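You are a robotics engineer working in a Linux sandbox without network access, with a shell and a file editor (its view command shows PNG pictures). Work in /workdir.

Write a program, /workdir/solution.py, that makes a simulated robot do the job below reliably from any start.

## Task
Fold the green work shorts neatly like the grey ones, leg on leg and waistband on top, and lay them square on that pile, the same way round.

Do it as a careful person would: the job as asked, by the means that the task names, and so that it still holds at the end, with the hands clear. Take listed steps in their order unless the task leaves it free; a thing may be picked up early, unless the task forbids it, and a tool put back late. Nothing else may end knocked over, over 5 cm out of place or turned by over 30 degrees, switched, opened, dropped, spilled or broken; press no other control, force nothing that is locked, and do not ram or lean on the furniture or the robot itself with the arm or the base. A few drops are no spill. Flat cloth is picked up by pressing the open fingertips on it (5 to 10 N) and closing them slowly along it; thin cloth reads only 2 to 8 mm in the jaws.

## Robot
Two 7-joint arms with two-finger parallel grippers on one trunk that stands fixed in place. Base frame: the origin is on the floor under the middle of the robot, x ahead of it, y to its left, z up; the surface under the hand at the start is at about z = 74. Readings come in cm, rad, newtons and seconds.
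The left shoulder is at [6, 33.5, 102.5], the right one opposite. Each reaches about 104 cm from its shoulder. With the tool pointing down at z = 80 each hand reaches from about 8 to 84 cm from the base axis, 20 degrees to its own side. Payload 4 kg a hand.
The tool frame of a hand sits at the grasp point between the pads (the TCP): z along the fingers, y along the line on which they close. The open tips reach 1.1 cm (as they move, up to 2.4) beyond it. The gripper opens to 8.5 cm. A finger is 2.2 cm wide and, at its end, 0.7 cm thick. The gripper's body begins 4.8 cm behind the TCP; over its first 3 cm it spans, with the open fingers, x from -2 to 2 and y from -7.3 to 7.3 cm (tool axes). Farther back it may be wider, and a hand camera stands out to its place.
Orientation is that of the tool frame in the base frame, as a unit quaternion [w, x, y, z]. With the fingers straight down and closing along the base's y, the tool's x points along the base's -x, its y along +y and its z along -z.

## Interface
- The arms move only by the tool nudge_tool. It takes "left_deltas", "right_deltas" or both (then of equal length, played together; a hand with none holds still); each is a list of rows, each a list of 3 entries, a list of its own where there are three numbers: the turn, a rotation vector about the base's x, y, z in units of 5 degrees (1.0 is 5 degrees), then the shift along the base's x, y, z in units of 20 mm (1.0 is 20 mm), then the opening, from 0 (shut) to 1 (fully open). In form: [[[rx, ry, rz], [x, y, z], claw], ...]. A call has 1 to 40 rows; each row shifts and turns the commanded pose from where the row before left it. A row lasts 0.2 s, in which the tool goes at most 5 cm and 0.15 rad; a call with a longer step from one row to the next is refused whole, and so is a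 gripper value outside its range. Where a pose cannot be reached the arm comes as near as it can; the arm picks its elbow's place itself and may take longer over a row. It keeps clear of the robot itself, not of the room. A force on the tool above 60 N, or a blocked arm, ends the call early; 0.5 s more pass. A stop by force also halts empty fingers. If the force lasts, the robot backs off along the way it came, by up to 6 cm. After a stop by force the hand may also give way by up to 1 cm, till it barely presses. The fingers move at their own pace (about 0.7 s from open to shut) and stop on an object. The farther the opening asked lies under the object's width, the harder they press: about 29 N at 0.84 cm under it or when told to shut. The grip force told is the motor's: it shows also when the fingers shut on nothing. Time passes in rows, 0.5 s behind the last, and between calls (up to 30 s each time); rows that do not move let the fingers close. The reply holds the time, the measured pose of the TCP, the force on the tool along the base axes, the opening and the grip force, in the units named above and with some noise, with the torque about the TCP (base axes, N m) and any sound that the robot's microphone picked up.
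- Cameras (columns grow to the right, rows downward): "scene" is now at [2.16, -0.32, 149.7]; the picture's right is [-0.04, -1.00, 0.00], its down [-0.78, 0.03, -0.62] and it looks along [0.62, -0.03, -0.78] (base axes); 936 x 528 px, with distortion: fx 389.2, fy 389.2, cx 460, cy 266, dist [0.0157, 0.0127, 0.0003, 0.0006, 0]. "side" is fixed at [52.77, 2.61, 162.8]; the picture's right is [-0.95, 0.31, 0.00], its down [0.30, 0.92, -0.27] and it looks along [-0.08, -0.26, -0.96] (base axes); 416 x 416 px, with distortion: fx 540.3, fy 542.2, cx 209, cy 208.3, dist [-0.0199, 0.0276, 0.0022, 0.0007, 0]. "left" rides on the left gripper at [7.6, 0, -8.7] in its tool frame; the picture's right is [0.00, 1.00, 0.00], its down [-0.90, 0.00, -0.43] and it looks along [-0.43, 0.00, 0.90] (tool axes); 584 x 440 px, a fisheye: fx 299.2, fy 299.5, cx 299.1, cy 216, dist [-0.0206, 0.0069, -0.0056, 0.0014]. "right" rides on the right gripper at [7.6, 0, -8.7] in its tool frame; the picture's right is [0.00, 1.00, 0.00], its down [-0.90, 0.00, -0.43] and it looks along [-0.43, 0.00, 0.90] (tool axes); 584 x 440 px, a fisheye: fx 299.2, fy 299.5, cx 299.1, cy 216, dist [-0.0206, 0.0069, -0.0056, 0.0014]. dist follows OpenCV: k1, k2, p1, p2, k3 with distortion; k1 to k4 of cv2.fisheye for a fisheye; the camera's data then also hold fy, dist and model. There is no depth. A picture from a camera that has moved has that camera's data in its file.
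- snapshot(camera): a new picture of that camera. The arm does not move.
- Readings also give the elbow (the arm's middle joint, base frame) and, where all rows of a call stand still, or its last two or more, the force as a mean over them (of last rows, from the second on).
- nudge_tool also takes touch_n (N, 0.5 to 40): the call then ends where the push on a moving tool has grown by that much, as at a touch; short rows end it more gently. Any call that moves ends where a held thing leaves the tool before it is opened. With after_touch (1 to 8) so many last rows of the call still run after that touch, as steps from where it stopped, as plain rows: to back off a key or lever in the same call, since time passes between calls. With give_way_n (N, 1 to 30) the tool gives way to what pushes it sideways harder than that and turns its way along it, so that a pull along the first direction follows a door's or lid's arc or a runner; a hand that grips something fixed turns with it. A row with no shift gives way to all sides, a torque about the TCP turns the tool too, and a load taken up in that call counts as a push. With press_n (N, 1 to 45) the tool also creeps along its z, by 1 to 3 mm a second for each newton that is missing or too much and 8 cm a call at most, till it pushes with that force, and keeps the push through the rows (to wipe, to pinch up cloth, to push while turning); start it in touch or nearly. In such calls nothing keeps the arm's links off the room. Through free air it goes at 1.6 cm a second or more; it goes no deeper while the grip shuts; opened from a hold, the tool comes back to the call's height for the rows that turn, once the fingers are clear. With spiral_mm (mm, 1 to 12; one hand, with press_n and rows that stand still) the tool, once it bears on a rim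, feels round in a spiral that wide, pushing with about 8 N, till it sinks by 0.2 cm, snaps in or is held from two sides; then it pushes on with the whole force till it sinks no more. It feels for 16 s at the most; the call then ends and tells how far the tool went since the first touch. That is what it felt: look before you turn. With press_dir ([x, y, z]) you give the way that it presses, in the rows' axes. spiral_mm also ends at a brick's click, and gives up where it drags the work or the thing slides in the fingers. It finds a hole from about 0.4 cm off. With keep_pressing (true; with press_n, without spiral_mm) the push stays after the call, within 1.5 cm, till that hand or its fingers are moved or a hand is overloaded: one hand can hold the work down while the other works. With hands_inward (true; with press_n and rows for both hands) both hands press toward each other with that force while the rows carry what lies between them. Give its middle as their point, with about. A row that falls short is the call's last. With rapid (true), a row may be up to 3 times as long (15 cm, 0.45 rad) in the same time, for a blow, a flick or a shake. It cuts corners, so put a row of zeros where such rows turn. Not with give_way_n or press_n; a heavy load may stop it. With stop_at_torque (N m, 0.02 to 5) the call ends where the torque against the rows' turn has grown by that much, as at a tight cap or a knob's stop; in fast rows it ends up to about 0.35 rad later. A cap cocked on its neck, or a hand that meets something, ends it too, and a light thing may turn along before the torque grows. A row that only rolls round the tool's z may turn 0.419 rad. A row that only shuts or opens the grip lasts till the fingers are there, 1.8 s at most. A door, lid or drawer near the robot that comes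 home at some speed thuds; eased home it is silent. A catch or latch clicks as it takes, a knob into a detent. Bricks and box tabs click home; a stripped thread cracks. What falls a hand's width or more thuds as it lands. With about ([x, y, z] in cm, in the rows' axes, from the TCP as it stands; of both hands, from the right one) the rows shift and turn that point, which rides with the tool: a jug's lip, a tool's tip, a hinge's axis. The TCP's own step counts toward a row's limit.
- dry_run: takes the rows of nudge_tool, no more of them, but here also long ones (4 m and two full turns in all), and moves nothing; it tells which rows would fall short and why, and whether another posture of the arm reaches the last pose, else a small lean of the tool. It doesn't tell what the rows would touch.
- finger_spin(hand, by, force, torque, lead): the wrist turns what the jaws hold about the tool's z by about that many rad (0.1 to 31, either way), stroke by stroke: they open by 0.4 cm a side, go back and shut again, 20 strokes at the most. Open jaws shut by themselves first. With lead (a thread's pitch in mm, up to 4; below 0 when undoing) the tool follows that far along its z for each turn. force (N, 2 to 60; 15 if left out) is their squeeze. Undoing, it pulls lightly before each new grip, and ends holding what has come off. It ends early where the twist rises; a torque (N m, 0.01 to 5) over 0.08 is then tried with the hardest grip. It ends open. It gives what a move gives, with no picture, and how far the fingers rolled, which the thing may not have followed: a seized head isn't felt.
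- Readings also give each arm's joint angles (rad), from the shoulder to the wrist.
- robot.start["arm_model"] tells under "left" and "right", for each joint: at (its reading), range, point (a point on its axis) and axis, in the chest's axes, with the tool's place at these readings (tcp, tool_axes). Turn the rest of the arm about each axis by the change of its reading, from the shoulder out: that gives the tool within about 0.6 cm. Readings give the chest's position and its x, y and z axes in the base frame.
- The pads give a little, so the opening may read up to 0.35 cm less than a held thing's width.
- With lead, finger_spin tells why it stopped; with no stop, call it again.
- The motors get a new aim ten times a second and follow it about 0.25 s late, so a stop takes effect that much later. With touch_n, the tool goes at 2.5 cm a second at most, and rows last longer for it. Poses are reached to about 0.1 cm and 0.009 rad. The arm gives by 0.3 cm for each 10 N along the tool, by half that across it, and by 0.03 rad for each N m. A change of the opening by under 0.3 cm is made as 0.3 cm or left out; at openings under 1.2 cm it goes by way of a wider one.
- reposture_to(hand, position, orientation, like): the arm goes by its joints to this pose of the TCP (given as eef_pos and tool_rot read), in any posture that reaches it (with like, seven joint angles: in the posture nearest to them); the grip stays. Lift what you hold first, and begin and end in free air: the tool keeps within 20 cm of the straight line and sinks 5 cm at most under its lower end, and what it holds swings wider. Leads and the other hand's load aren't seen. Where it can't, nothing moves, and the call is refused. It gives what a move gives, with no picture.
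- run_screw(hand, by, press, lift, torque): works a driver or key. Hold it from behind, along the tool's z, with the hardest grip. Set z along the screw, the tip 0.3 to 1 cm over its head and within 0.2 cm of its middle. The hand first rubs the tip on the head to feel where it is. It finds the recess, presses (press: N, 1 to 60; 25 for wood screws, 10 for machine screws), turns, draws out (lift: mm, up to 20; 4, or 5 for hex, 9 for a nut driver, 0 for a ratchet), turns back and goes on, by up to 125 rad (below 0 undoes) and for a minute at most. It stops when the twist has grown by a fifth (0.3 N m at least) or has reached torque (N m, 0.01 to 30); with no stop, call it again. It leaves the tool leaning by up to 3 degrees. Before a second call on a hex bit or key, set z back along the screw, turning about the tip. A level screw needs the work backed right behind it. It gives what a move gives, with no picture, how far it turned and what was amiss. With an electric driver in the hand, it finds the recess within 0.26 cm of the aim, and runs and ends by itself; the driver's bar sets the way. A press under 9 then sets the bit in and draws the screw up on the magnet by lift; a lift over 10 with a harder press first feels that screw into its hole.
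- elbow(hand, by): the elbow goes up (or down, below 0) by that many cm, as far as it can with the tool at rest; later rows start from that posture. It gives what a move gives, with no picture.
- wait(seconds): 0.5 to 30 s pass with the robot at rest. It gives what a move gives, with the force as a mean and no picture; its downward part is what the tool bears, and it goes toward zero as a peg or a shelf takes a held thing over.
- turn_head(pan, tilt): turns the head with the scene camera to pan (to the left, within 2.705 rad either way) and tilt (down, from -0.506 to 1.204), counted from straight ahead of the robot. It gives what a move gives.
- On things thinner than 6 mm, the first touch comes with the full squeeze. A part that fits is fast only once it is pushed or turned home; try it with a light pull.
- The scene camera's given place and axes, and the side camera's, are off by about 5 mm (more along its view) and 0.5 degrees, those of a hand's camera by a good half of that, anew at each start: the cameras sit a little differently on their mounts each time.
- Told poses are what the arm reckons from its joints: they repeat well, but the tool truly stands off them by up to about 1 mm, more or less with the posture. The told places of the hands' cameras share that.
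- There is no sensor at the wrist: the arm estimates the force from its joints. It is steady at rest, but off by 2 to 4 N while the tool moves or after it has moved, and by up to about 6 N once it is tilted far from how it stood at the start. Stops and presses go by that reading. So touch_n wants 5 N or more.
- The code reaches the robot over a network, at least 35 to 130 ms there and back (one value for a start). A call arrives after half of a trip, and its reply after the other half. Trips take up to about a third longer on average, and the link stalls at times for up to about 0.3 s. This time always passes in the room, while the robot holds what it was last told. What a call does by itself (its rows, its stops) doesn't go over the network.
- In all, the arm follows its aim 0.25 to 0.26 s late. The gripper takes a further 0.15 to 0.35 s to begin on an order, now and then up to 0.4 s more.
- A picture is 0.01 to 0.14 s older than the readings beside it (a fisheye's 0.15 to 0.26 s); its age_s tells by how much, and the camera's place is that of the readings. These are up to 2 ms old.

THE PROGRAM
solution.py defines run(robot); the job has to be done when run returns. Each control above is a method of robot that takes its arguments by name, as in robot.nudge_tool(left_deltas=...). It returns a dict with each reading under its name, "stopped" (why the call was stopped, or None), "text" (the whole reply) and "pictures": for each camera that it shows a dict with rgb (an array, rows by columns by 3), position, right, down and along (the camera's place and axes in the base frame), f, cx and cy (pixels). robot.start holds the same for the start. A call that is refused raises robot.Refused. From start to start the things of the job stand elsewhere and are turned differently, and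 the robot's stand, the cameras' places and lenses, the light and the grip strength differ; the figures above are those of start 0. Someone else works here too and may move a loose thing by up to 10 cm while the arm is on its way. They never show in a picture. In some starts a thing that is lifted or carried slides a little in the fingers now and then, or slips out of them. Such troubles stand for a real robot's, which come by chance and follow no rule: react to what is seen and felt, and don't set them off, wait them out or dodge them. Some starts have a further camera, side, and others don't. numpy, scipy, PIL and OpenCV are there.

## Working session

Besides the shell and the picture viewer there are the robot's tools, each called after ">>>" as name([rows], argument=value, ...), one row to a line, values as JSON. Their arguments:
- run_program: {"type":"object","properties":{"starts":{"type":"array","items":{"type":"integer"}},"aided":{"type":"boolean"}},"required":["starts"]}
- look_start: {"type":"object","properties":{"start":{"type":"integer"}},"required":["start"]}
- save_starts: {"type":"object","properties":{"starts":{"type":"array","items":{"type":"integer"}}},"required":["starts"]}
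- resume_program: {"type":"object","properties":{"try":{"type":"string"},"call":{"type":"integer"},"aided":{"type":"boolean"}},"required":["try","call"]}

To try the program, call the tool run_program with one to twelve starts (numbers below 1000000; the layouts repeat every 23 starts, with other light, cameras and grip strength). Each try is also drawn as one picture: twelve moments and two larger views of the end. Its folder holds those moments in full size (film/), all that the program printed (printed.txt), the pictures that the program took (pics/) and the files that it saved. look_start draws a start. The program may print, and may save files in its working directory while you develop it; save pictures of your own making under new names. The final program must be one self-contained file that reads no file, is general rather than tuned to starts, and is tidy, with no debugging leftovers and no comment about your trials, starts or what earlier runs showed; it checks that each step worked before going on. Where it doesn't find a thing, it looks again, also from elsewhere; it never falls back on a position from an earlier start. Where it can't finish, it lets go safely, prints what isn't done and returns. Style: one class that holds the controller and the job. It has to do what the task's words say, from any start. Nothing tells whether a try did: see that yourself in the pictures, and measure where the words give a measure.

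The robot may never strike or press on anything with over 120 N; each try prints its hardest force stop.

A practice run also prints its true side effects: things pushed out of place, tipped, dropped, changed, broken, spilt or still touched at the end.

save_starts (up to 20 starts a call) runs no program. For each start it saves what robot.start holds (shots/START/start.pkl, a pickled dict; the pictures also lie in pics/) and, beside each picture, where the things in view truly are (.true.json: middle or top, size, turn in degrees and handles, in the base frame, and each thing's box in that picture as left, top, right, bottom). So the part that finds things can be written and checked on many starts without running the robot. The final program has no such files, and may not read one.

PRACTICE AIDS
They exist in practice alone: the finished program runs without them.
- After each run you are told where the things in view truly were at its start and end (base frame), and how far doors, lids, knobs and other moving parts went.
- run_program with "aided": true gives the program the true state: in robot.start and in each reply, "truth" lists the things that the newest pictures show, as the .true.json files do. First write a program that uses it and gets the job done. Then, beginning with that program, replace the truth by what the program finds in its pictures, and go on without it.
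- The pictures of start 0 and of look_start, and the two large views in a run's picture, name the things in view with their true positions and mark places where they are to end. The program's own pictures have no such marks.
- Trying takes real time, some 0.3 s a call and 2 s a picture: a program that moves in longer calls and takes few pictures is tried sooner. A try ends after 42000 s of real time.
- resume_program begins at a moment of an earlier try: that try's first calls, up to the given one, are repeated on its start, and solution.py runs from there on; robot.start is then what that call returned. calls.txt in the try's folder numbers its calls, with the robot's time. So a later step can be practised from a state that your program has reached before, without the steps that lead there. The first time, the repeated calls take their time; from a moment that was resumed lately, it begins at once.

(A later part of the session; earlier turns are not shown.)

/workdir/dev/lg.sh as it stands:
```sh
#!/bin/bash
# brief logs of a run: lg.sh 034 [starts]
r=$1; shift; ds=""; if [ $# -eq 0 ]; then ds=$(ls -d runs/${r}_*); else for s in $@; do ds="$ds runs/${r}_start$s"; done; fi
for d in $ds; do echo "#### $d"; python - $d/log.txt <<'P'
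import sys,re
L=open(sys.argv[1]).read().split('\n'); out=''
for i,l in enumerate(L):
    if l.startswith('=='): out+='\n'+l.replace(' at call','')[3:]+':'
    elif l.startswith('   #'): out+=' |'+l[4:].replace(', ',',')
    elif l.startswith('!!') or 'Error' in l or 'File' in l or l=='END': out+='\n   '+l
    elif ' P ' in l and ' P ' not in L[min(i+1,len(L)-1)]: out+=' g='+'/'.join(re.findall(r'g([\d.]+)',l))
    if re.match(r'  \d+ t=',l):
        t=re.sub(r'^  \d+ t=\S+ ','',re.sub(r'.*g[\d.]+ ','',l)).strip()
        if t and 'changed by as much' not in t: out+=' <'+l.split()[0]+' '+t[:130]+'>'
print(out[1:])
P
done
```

```bash
cd /workdir && bash dev/lg.sh 066 31 28 | sed -E 's/<[0-9]+ J[^>N]*>//g' | cut -c1-260; ls runs/066_start31 | tr '\n' ' '; cat dev/tt.py; ls -d runs/*start8 runs/*start54 runs/*start31
```

```text
#### runs/066_start31
survey 0 t=0: | work [13.0,-33.6] 18.0 44.0 pile [11.9,-61.3] 0.9
take_corner 5 t=11: | tip [68.4,-37.8] [68.4,-37.4] -154.2 g=0.35
take_lowest 16 t=32: | tip [54.4,-31.0] [53.2,-32.4] 94.7 g=0.45
stretch 28 t=57: | drape 43.1 3.5 44.5 14.6 1162.0
take_lowest 33 t=67: | tip [69.4,-36.0] [70.0,-37.6] -126.9 g=0.35
stretch 47 t=92: | drape 43.0 14.5 38.0 3.6 1165.2
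take_lowest 52 t=102: | tip [47.2,-35.0] [47.4,-36.6] 120.9 g=0.24
stretch 66 t=126: | drape 43.0 16.0 44.5 4.3 1269.0
take_waist 71 t=135: | rough -5.0 0 36 | tip [61.4,-26.8] [62.6,-27.4] -171.4 g=0.24
stretch 81 t=152: | drape 42.8 6.0 63.5 10.2 1541.0
take_apex 86 t=163: | rough 4.0 25 40 | tip [74.2,-30.0] [74.8,-31.4] -147.3 g=0.77
stretch 96 t=187: | drape 41.7 0.5 50.0 7.6 1336.8
turn_over 101 t=199: <103 NECKl[7.0, 5.0, 134.0]>
take_seam 103 t=208: <105 left hand out of reach, approached as far as the arm can: row 1 (row 1: the arm can't take that pose from this posture; short by 0>
   !! FAIL the cloth is not where it was
recover 107 t=217:
take_corner 109 t=220: <115 NECKl[9.0, -6.0, 118.0]> | tip [60.3,-45.5] [60.1,-45.9] 142.5 g=0.4
take_lowest 120 t=240: <124 NECKl[10.0, 15.0, 140.0]> <125 NECKl[10.0, 15.0, 140.0]> <127 NECKl[10.0, 15.0, 140.0]> | tip [57.6,-29.4] [57.8,-30.6] 144.2 <129 NECKl[10.0, 15.0, 140.0]> <130 NECKl[10.0, 15.0, 140.0]> <131 NECKl[10.0, 15.0, 140.0]> g=0.4 <132 NE
stretch 132 t=267: | drape 42.9 15.5 54.0 0.2 1769.2
take_waist 137 t=276: | rough -5.0 0 36 | tip [68.6,-29.0] [70.0,-29.8] -174.8 g=0.32
stretch 147 t=297: | drape 43.0 9.5 57.5 11.7 1386.8
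take_apex 152 t=306: | rough 4.0 25 40 | tip [71.6,-41.0] [72.0,-42.6] 147.0 g=0.0
   !! FAIL the right hand has no cloth
recover 162 t=325:
take_lowest 164 t=328: | tip [53.6,-40.4] [53.8,-42.2] 108.3 g=0.32
stretch 177 t=357:
   END
#### runs/066_start28
survey 0 t=0: | work [6.0,-33.8] 0.0 51.0 pile [10.9,-61.5] 0.4
take_corner 5 t=11: | tip [71.1,45.5] [70.7,45.3] -154.5 g=0.52
take_lowest 16 t=31: | tip [77.5,17.7] [76.1,16.1] 142.3 g=0.23
stretch 28 t=52: | drape 43.0 12.5 47.0 13.8 1298.0
take_apex 33 t=60: | rough 2.0 45 26
   !! FAIL the right hand cannot get at [57.0, 62.0, 75.0]
recover 37 t=69:
take_lowest 39 t=71: | tip [73.7,22.5] [72.7,21.1] 137.0 g=0.36
stretch 52 t=93: | drape 42.9 11.5 45.0 13.6 1268.5
take_apex 57 t=102: | rough 2.0 45 26
   !! FAIL the right hand cannot get at [57.0, 62.0, 75.0]
recover 61 t=112:
take_lowest 63 t=114:    | tip [66.3,22.9] [65.1,21.3] 104.1    g=0.21 
stretch 76 t=137: | drape 43.0 11.5 45.5 12.6 1278.8
take_apex 81 t=146:
take_lowest 81 t=146: | tip [72.3,35.3] [70.5,34.3] -112.8 g=0.23
stretch 95 t=174: | drape 43.0 16.5 46.5 15.1 946.0
take_apex 100 t=183: | rough 2.0 45 26
   !! FAIL the right hand cannot get at [58.0, 62.0, 75.0]
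recover 104 t=191:
take_lowest 106 t=194: | tip [72.3,20.1] [71.3,18.1] 116.5 g=0.29
stretch 119 t=217: | drape 43.2 18.0 42.0 -15.0 1008.8
hand_over 124 t=225: | tip [65.5,25.1] [64.9,23.3] 50.9 g=0.31
take_lowest 140 t=256:
put_down 140 t=256:
take_corner 145 t=270: | tip [79.3,30.1] [77.5,30.3] 154.8 g=0.73
take_lowest 156 t=287: | tip [64.9,29.5] [64.3,28.1] 151.8 g=0.0
   !! FAIL the right hand has no cloth
   END
calls.txt ck0.pkl ck101.pkl ck103.pkl ck107.pkl ck109.pkl ck120.pkl ck132.pkl ck137.pkl ck147.pkl ck152.pkl ck16.pkl ck162.pkl ck164.pkl ck177.pkl ck28.pkl ck33.pkl ck47.pkl ck5.pkl ck52.pkl ck66.pkl ck71.pkl ck81.pkl ck86.pkl ck96.pkl film film.png log.txt p01_scene_survey.pkl p02_right_survey.pkl p03_scene_take_corner.pkl p04_left_take_corner.pkl p05_left_take_corner.pkl p06_scene_take_lowest.pkl p07_scene_take_lowest.pkl p08_right_take_lowest.pkl p09_scene_stretch.pkl p10_scene_take_lowest.pkl p11_scene_take_lowest.pkl p12_left_take_lowest.pkl p13_scene_stretch.pkl p14_scene_take_lowest.pkl p15_scene_take_lowest.pkl p16_right_take_lowest.pkl p17_scene_stretch.pkl p18_scene_take_waist.pkl p19_left_take_waist.pkl p20_scene_stretch.pkl p21_scene_take_apex.pkl p22_right_take_apex.pkl p23_scene_stretch.pkl p24_left_take_seam.pkl p25_scene_take_corner.pkl p26_left_take_corner.pkl p27_left_take_corner.pkl p28_scene_take_lowest.pkl p29_scene_take_lowest.pkl p30_right_take_lowest.pkl p31_scene_stretch.pkl p32_scene_take_waist.pkl p33_left_take_waist.pkl p34_scene_stretch.pkl p35_scene_take_apex.pkl p36_right_take_apex.pkl p37_scene_take_lowest.pkl p38_scene_take_lowest.pkl p39_right_take_lowest.pkl pics printed.txt solution.py """tt.py cols res globs : top views in the table frame"""
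import sys; sys.path.insert(0,'/workdir/dev')
from t_low import *
cols=int(sys.argv[1]); res=float(sys.argv[2]); ims=[]
for f in [g for a in sys.argv[3:] for g in sorted(glob.glob(f'runs/{a}.pkl'))]:
    s=load(f); c=pickle.load(open(f,'rb')); s.reading=c['reading']
    A,S=np.meshgrid(np.arange(75,-8,-res),np.arange(10,-85,-res),indexing='ij'); P=s.out_of(s.table,np.dstack([A,S]))
    im=s.sample(c,c['rgb'],np.dstack([P,np.full_like(A,TABLE+.5)]))[:,:,::-1]; im=np.clip(im*(165/np.percentile(im,75)),0,255).astype(np.uint8).copy()
    px=lambda a,b:(int((10-b)/res),int((75-a)/res))
    for k,q in enumerate((c['truth'] or {}).get('own_corners',[])): cv2.circle(im,px(*s.into(s.table,q)),4,(0,0,255) if k<2 else (255,0,0),1)
    for h in HANDS: cv2.drawMarker(im,px(*s.into(s.table,s.pose_now(h)[:2])),(0,255,255),cv2.MARKER_CROSS,7)
    cv2.putText(im,f[5:-4].replace('start',''),(3,12),0,.42,(0,0,255),1); ims.append(im)
while len(ims)%cols: ims.append(ims[0]*0)
cv2.imwrite('out/a.png',np.vstack([np.hstack(ims[i:i+cols]) for i in range(0,len(ims),cols)])); print(len(ims))
runs/031_start8
runs/057_start8
runs/060_start8
runs/064_start8
runs/065_start31
runs/066_start31ls: cannot access 'runs/*start54': No such file or directory
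```

```bash
cd /workdir && python dev/tt.py 5 0.3 '066_start31/p04*' '066_start31/p08*' '066_start31/p12*' '066_start31/p16*' '066_start31/p18*' '066_start31/p21*' '066_start31/p22*' '066_start31/p24*' '066_start31/p35*' '066_start31/p36*' '066_start28/p*scene_take_apex*' '066_start31/p19*' '066_start31/p33*'
```

```text
15
```

View /workdir/out/a.png

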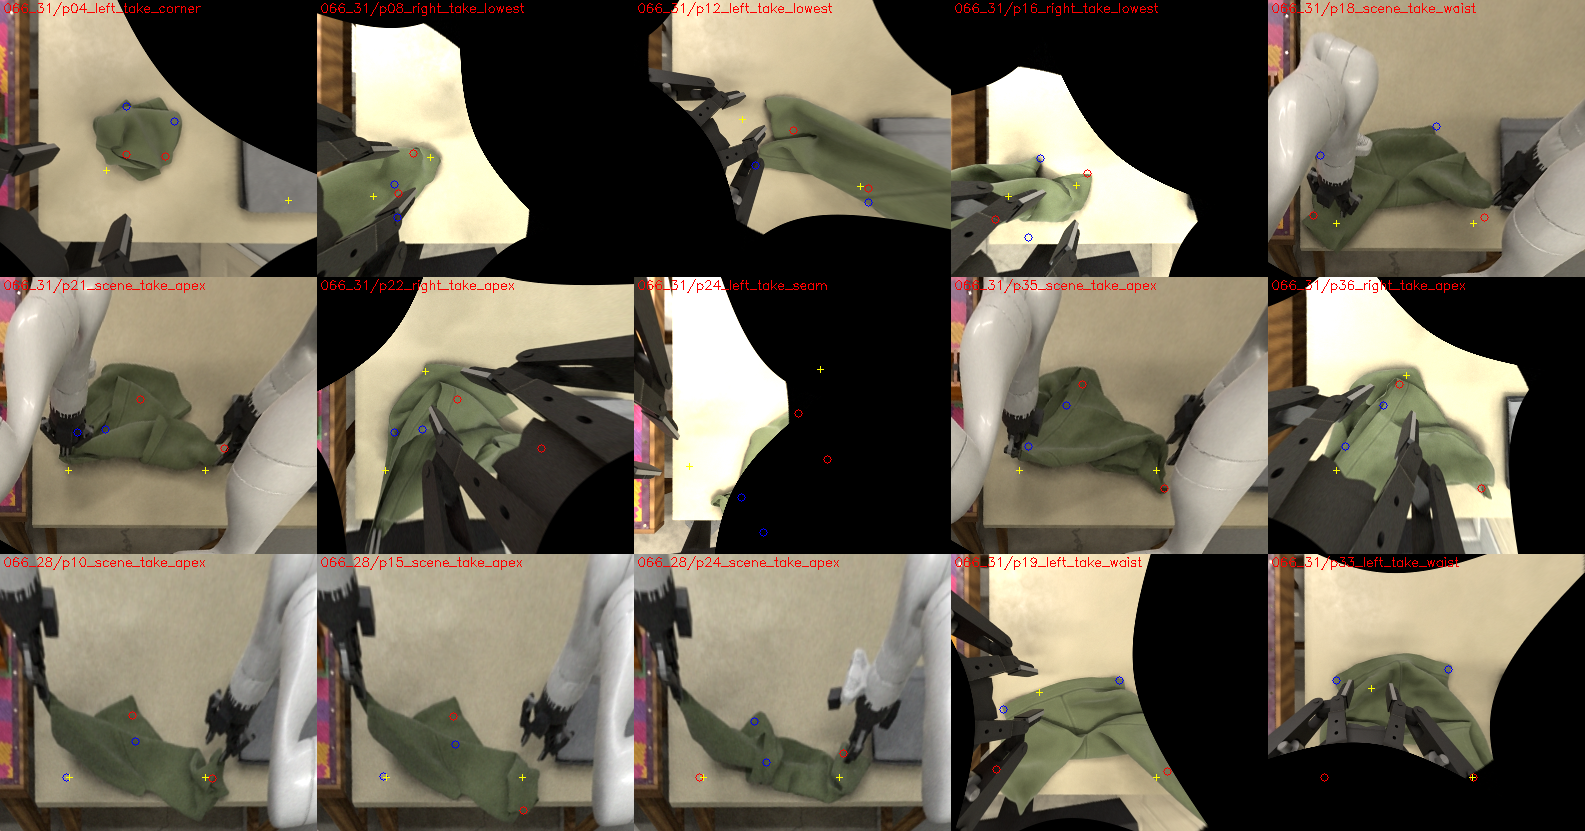

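```bash
cd /workdir && python dev/fin.py '066*' && cat dev/fin.py dev/t_fin.py
```

```text
066_start12/p20 {'top_z': 80.7} pile 26.5 29.5
066_start15/p21 {'top_z': 81.1} pile 26.7 29.7
066_start16/p24 {'top_z': 81.8} pile 26.8 29.9
066_start18/p20 {'top_z': 82.1} pile 26.9 29.9
066_start19/p20 {'top_z': 83.7} pile 26.8 29.8
066_start2/p20_ {'top_z': 81.4} pile 26.8 29.8
066_start20/p22 {'top_z': 82.3} pile 26.4 29.4
066_start40/p25 {'top_z': 81.0} pile 26.5 29.6
066_start44/p25 {'top_z': 82.5} pile 26.7 29.7
"""fin.py runglobs : final parcels in the pile's frame"""
import sys; sys.path.insert(0,'/workdir/dev')
from t_low import *
ims=[]
for f in sorted(g for a in sys.argv[1:] for g in glob.glob(f'runs/{a}/p*_right_check_pile.pkl')):
    s=load(f); d=f.rsplit('/',1)[0]
    n=int(re.search(r'(\d+) snap p'+re.findall(r'/p(\d+)_',f)[0],open(d+'/log.txt').read())[1])
    k=max(c for c in (int(re.findall(r'ck(\d+)',c)[0]) for c in glob.glob(d+'/ck*.pkl')) if c<n); s.__dict__.update(pickle.load(open(f'{d}/ck{k}.pkl','rb'))[1])
    c=cam(s,f); res=.125; A,S=np.meshgrid(np.arange(33,-7,-res),np.arange(5,-35,-res),indexing='ij'); P=s.out_of(s.pile['frame'],np.dstack([A,S]))
    im=s.sample(c,c['rgb'],np.dstack([P,np.full_like(A,PILE+1)]))[:,:,::-1]; im=np.clip(im*(120/np.median(im[100:220,100:220,1])),0,255).astype(np.uint8).copy()
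    px=lambda a,b:(int((5-b)/res),int((33-a)/res)); cv2.rectangle(im,px(0,0),px(s.pile['length'],-s.pile['width']),(255,255,0),1)
    for k,q in enumerate((c['truth'] or {}).get('own_corners',[])): cv2.circle(im,px(*s.into(s.pile['frame'],q)),3,(0,0,255) if k<2 else (255,0,0),1)
    cv2.putText(im,f[5:20].replace('start',''),(3,12),0,.45,(0,0,255),1); ims.append(im); print(f[5:20],{k:v for k,v in (c['truth'] or {}).items() if k in('size','top_z','turn','turn_deg')},'pile %.1f %.1f'%(s.pile['length'],s.pile['width']))
cols=min(5,len(ims)) if len(ims)<6 or len(ims)>8 else 4
while len(ims)%cols: ims.append(ims[0]*0)
cv2.imwrite('out/a.png',np.vstack([np.hstack(ims[i:i+cols]) for i in range(0,len(ims),cols)]))
import sys; sys.path.insert(0,'/workdir/dev')
from t_low import *
for f in sorted(g for a in sys.argv[1:] for k in ('check_pile','take_middle','check_legs') for g in glob.glob(f'runs/{a}/p*_right_{k}.pkl')):
    s=load(f); c=cam(s,f); s.park=lambda:0; s.measure_pile=lambda *a:0; s.pinch_tips=lambda *a,**k:0
    s.inspect=lambda hand,colour,point,height,heading=None,radius=34: s.shape_of(c,colour,point,radius,height)
    s.note=lambda *v:print(f[5:22],*[np.round(x,1).tolist() if isinstance(x,(float,np.ndarray,np.floating)) else x for x in v],end=' -> ')
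    if 'pile' not in f and (s.reading['right_eef_pos'][2]<97 or s.into(s.table,s.reading['right_eef_pos'])[1]<-55): continue
    try: r=s.check_pile() if 'pile' in f else s.check_legs(); print(r and r.__name__)
    except Exception as e: print(repr(e))
```

View /workdir/out/a.png

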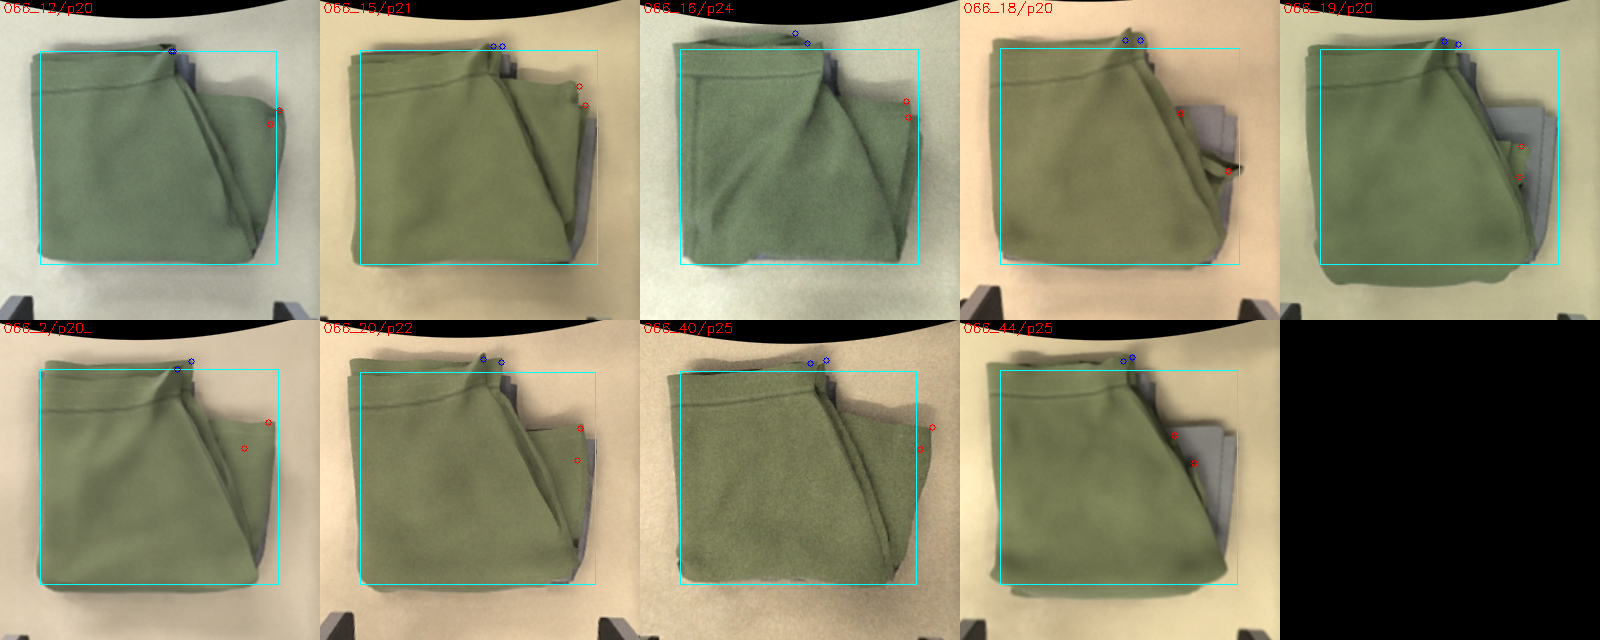

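```bash
cd /workdir && python dev/t_mid.py '066*' '065_start45' '064_start18' '064_start9' '064_start22'
```

```text
064_start18/ck73.pkl out 38 awayR 43 awayL -25 dR 87 dL 50
  rt 0  | 0: 8.2 L38/46 R38/27 | 20: 3.7 L8/36 R30/47 | 30: 4.2 L8/34 R30/47 | 40: 4.7 L8/33 R30/47 | 50: 5.1 L8/32 R32/41 | 60: 3.6 L10/62 R32/41 | 70: 4.0 L10/62 R32/41
  rt 10  | 0: 10.2 L38/46 R38/26 | 20: 6.2 L8/36 R38/26 | 30: 6.8 L8/34 R38/26 | 40: 7.4 L8/33 R38/26 | 50: 7.8 L8/32 R38/26 | 60: 4.6 L0/45 R38/26 | 70: 4.6 L0/45 R38/26
064_start22/ck75.pkl out 16 awayR 8 awayL -60 dR 59 dL 74
  rt 0  | 20: 13.9 L14/73 R14/32 | 30: 14.4 L14/68 R14/32 | 40: 15.1 L14/63 R14/32 | 50: 15.9 L26/38 R14/32 | 60: 18.0 L26/33 R14/32 | 70: 17.5 L20/42 R8/43
  rt 10  | 20: 14.2 L14/73 R20/24 | 30: 14.5 L14/68 R14/34 | 40: 15.4 L20/53 R20/24 | 50: 16.9 L26/38 R20/24 | 60: 19.0 L26/33 R20/24 | 70: 17.6 L20/42 R8/44
064_start9/ck73.pkl out 25 awayR 29 awayL -44 dR 72 dL 58
  rt 0  | 0: 14.8 L32/52 R26/27 | 20: 18.9 L38/38 R26/27 | 30: 13.7 L20/32 R14/52 | 40: 11.4 L14/35 R14/52 | 50: 11.7 L14/33 R14/52 | 60: 8.9 L8/42 R14/52 | 70: 8.8 L8/42 R14/52
  rt 10  | 0: 15.3 L32/52 R26/27 | 20: 19.7 L38/38 R26/27 | 30: 14.5 L20/32 R20/39 | 40: 12.2 L14/35 R14/52 | 50: 12.5 L14/33 R14/52 | 60: 9.7 L8/42 R14/52 | 70: 9.7 L8/42 R14/52
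065_start45/ck75.pkl out 16 awayR 6 awayL -61 dR 59 dL 76
  rt 0  | 20: 12.4 L23/70 R20/22 | 30: 14.6 L17/69 R20/22 | 40: 15.0 L14/69 R14/33 | 50: 16.3 L32/34 R20/22 | 60: 18.1 L26/37 R20/22 | 70: 19.2 L26/34 R14/33
  rt 10  | 20: 12.5 L23/70 R20/25 | 30: 14.7 L17/69 R20/25 | 40: 15.0 L14/69 R14/35 | 50: 16.4 L32/34 R20/25 | 60: 18.3 L26/37 R20/25 | 70: 19.6 L26/34 R20/25
066_start10/ck92.pkl out 18 awayR 17 awayL -53 dR 66 dL 68
  rt 0  | 0: 14.4 L20/64 R20/29 | 20: 15.4 L26/47 R20/29 | 30: 17.8 L38/36 R20/29 | 40: 18.5 L26/33 R20/29 | 50: 16.5 L20/36 R8/53 | 60: 16.5 L20/33 R8/53 | 70: 16.4 L20/32 R8/53
  rt 10  | 0: 14.6 L20/64 R20/30 | 20: 15.6 L26/47 R20/30 | 30: 18.1 L38/36 R20/30 | 40: 19.3 L26/33 R20/30 | 50: 16.8 L20/36 R14/41 | 60: 16.9 L20/33 R14/41 | 70: 16.8 L20/32 R14/41
066_start12/ck73.pkl out 20 awayR 28 awayL -44 dR 72 dL 58
  rt 0  | 0: 15.8 L32/48 R26/26 | 20: 20.3 L37/34 R26/26 | 30: 12.1 L14/37 R14/51 | 40: 12.5 L14/34 R14/51 | 50: 9.8 L8/42 R14/51 | 60: 9.9 L8/42 R8/64 | 70: 9.9 L8/42 R8/64
  rt 10  | 0: 16.5 L32/48 R26/26 | 20: 20.4 L37/34 R26/26 | 30: 12.8 L14/37 R14/50 | 40: 13.3 L14/34 R14/50 | 50: 10.6 L8/42 R14/50 | 60: 10.6 L8/42 R14/50 | 70: 10.6 L8/42 R14/50
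066_start15/ck75.pkl out 9 awayR 29 awayL -44 dR 69 dL 53
  rt 0  | 0: 20.3 L38/40 R26/27 | 20: 12.9 L8/38 R8/59 | 30: 13.2 L8/37 R8/59 | 40: 13.4 L8/36 R8/59 | 50: 13.7 L8/35 R0/77 | 60: 13.9 L8/35 R0/77 | 70: 13.8 L8/36 R1/79
  rt 10  | 0: 20.8 L38/40 R20/34 | 20: 13.4 L8/38 R8/59 | 30: 13.7 L8/37 R8/59 | 40: 13.9 L8/36 R8/59 | 50: 14.0 L8/35 R8/59 | 60: 14.1 L8/35 R8/59 | 70: 14.0 L8/36 R8/59
066_start16/ck89.pkl out 8 awayR 31 awayL -40 dR 71 dL 50
  rt 0  | 0: 20.7 L34/34 R20/42 | 20: 13.1 L8/34 R3/76 | 30: 13.6 L8/33 R3/76 | 40: 13.9 L8/33 R3/76 | 50: 14.1 L8/32 R3/76 | 60: 14.3 L8/33 R3/76 | 70: 14.3 L8/34 R3/76
  rt 10  | 0: 21.3 L34/34 R20/39 | 20: 13.6 L8/34 R8/63 | 30: 13.9 L8/33 R8/63 | 40: 14.2 L8/33 R8/63 | 50: 14.4 L8/32 R8/63 | 60: 14.5 L8/33 R8/63 | 70: 14.5 L8/34 R3/76
066_start18/ck73.pkl out 40 awayR 44 awayL -25 dR 87 dL 50
  rt 0  | 0: 7.8 L38/47 R38/26 | 20: 3.4 L8/37 R30/46 | 30: 4.0 L8/35 R30/46 | 40: 4.5 L8/33 R30/46 | 50: 4.9 L8/32 R30/46 | 60: 3.7 L10/62 R30/46 | 70: 4.1 L10/62 R32/41
  rt 10  | 0: 9.7 L38/47 R38/27 | 20: 6.1 L8/37 R38/27 | 30: 6.6 L8/35 R38/27 | 40: 7.2 L8/33 R38/27 | 50: 7.7 L8/32 R38/27 | 60: 4.5 L0/45 R38/27 | 70: 4.5 L0/45 R38/27
066_start19/ck73.pkl out 9 awayR 3 awayL -64 dR 55 dL 74
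  rt 0  | 0: 11.6 L16/82 R14/27 | 20: 13.8 L11/74 R14/27 | 30: 14.5 L9/73 R14/27 | 40: 14.5 L8/73 R8/38 | 50: 15.7 L26/35 R14/27 | 60: 17.0 L20/42 R14/27 | 70: 18.1 L20/41 R14/27
  rt 10  | 0: 11.6 L16/82 R14/28 | 20: 13.8 L11/74 R14/28 | 30: 14.7 L9/73 R14/28 | 40: 14.5 L14/60 R14/28 | 50: 15.8 L26/35 R14/28 | 60: 17.1 L20/42 R14/28 | 70: 18.8 L20/41 R14/28
066_start2/ck73.pkl out 21 awayR 10 awayL -61 dR 58 dL 73
  rt 0  | 20: 13.7 L13/75 R14/31 | 30: 14.0 L10/74 R14/31 | 40: 14.5 L14/63 R14/31 | 50: 15.1 L14/59 R14/31 | 60: 16.7 L26/34 R14/31 | 70: 16.9 L20/42 R14/31
  rt 10  | 20: 14.3 L14/74 R20/23 | 30: 14.5 L14/68 R20/23 | 40: 14.5 L14/63 R14/33 | 50: 15.7 L32/34 R20/23 | 60: 17.7 L26/34 R20/23 | 70: 17.5 L20/42 R14/33
066_start20/ck76.pkl out 14 awayR 11 awayL -58 dR 61 dL 71
  rt 0  | 0: 14.1 L14/74 R14/35 | 20: 14.9 L14/63 R14/35 | 30: 15.9 L20/51 R20/24 | 40: 17.3 L26/38 R20/24 | 50: 17.4 L20/41 R14/35 | 60: 17.8 L20/38 R8/46 | 70: 17.5 L20/37 R8/46
  rt 10  | 0: 14.2 L14/74 R14/36 | 20: 15.1 L14/63 R14/36 | 30: 16.1 L20/51 R20/25 | 40: 17.5 L26/38 R20/25 | 50: 17.9 L20/41 R14/36 | 60: 18.0 L20/38 R8/47 | 70: 17.9 L20/37 R8/47
066_start40/ck90.pkl out 4 awayR 24 awayL -45 dR 69 dL 57
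  rt 0  | 0: 20.4 L38/38 R20/37 | 20: 15.6 L14/33 R8/60 | 30: 13.3 L8/41 R8/60 | 40: 13.5 L8/40 R8/60 | 50: 13.8 L8/40 R0/77 | 60: 14.0 L8/40 R0/77 | 70: 14.0 L8/41 R1/80
  rt 10  | 0: 21.1 L38/38 R20/35 | 20: 16.1 L14/33 R8/59 | 30: 13.8 L8/41 R8/59 | 40: 14.0 L8/40 R8/59 | 50: 14.1 L8/40 R8/59 | 60: 14.2 L8/40 R8/59 | 70: 14.1 L8/41 R8/59
066_start44/ck91.pkl out 8 awayR 6 awayL -62 dR 57 dL 72
  rt 0  | 0: 13.5 L13/76 R14/29 | 20: 14.4 L8/73 R8/40 | 30: 14.9 L14/60 R14/29 | 40: 15.8 L14/56 R14/29 | 50: 17.0 L20/42 R14/29 | 60: 18.4 L20/39 R14/29 | 70: 19.1 L20/39 R8/40
  rt 10  | 0: 13.6 L13/76 R14/30 | 20: 14.5 L8/73 R8/41 | 30: 15.0 L14/60 R14/30 | 40: 15.9 L14/56 R14/30 | 50: 17.2 L20/42 R14/30 | 60: 18.9 L20/39 R14/30 | 70: 19.2 L20/39 R8/41
```

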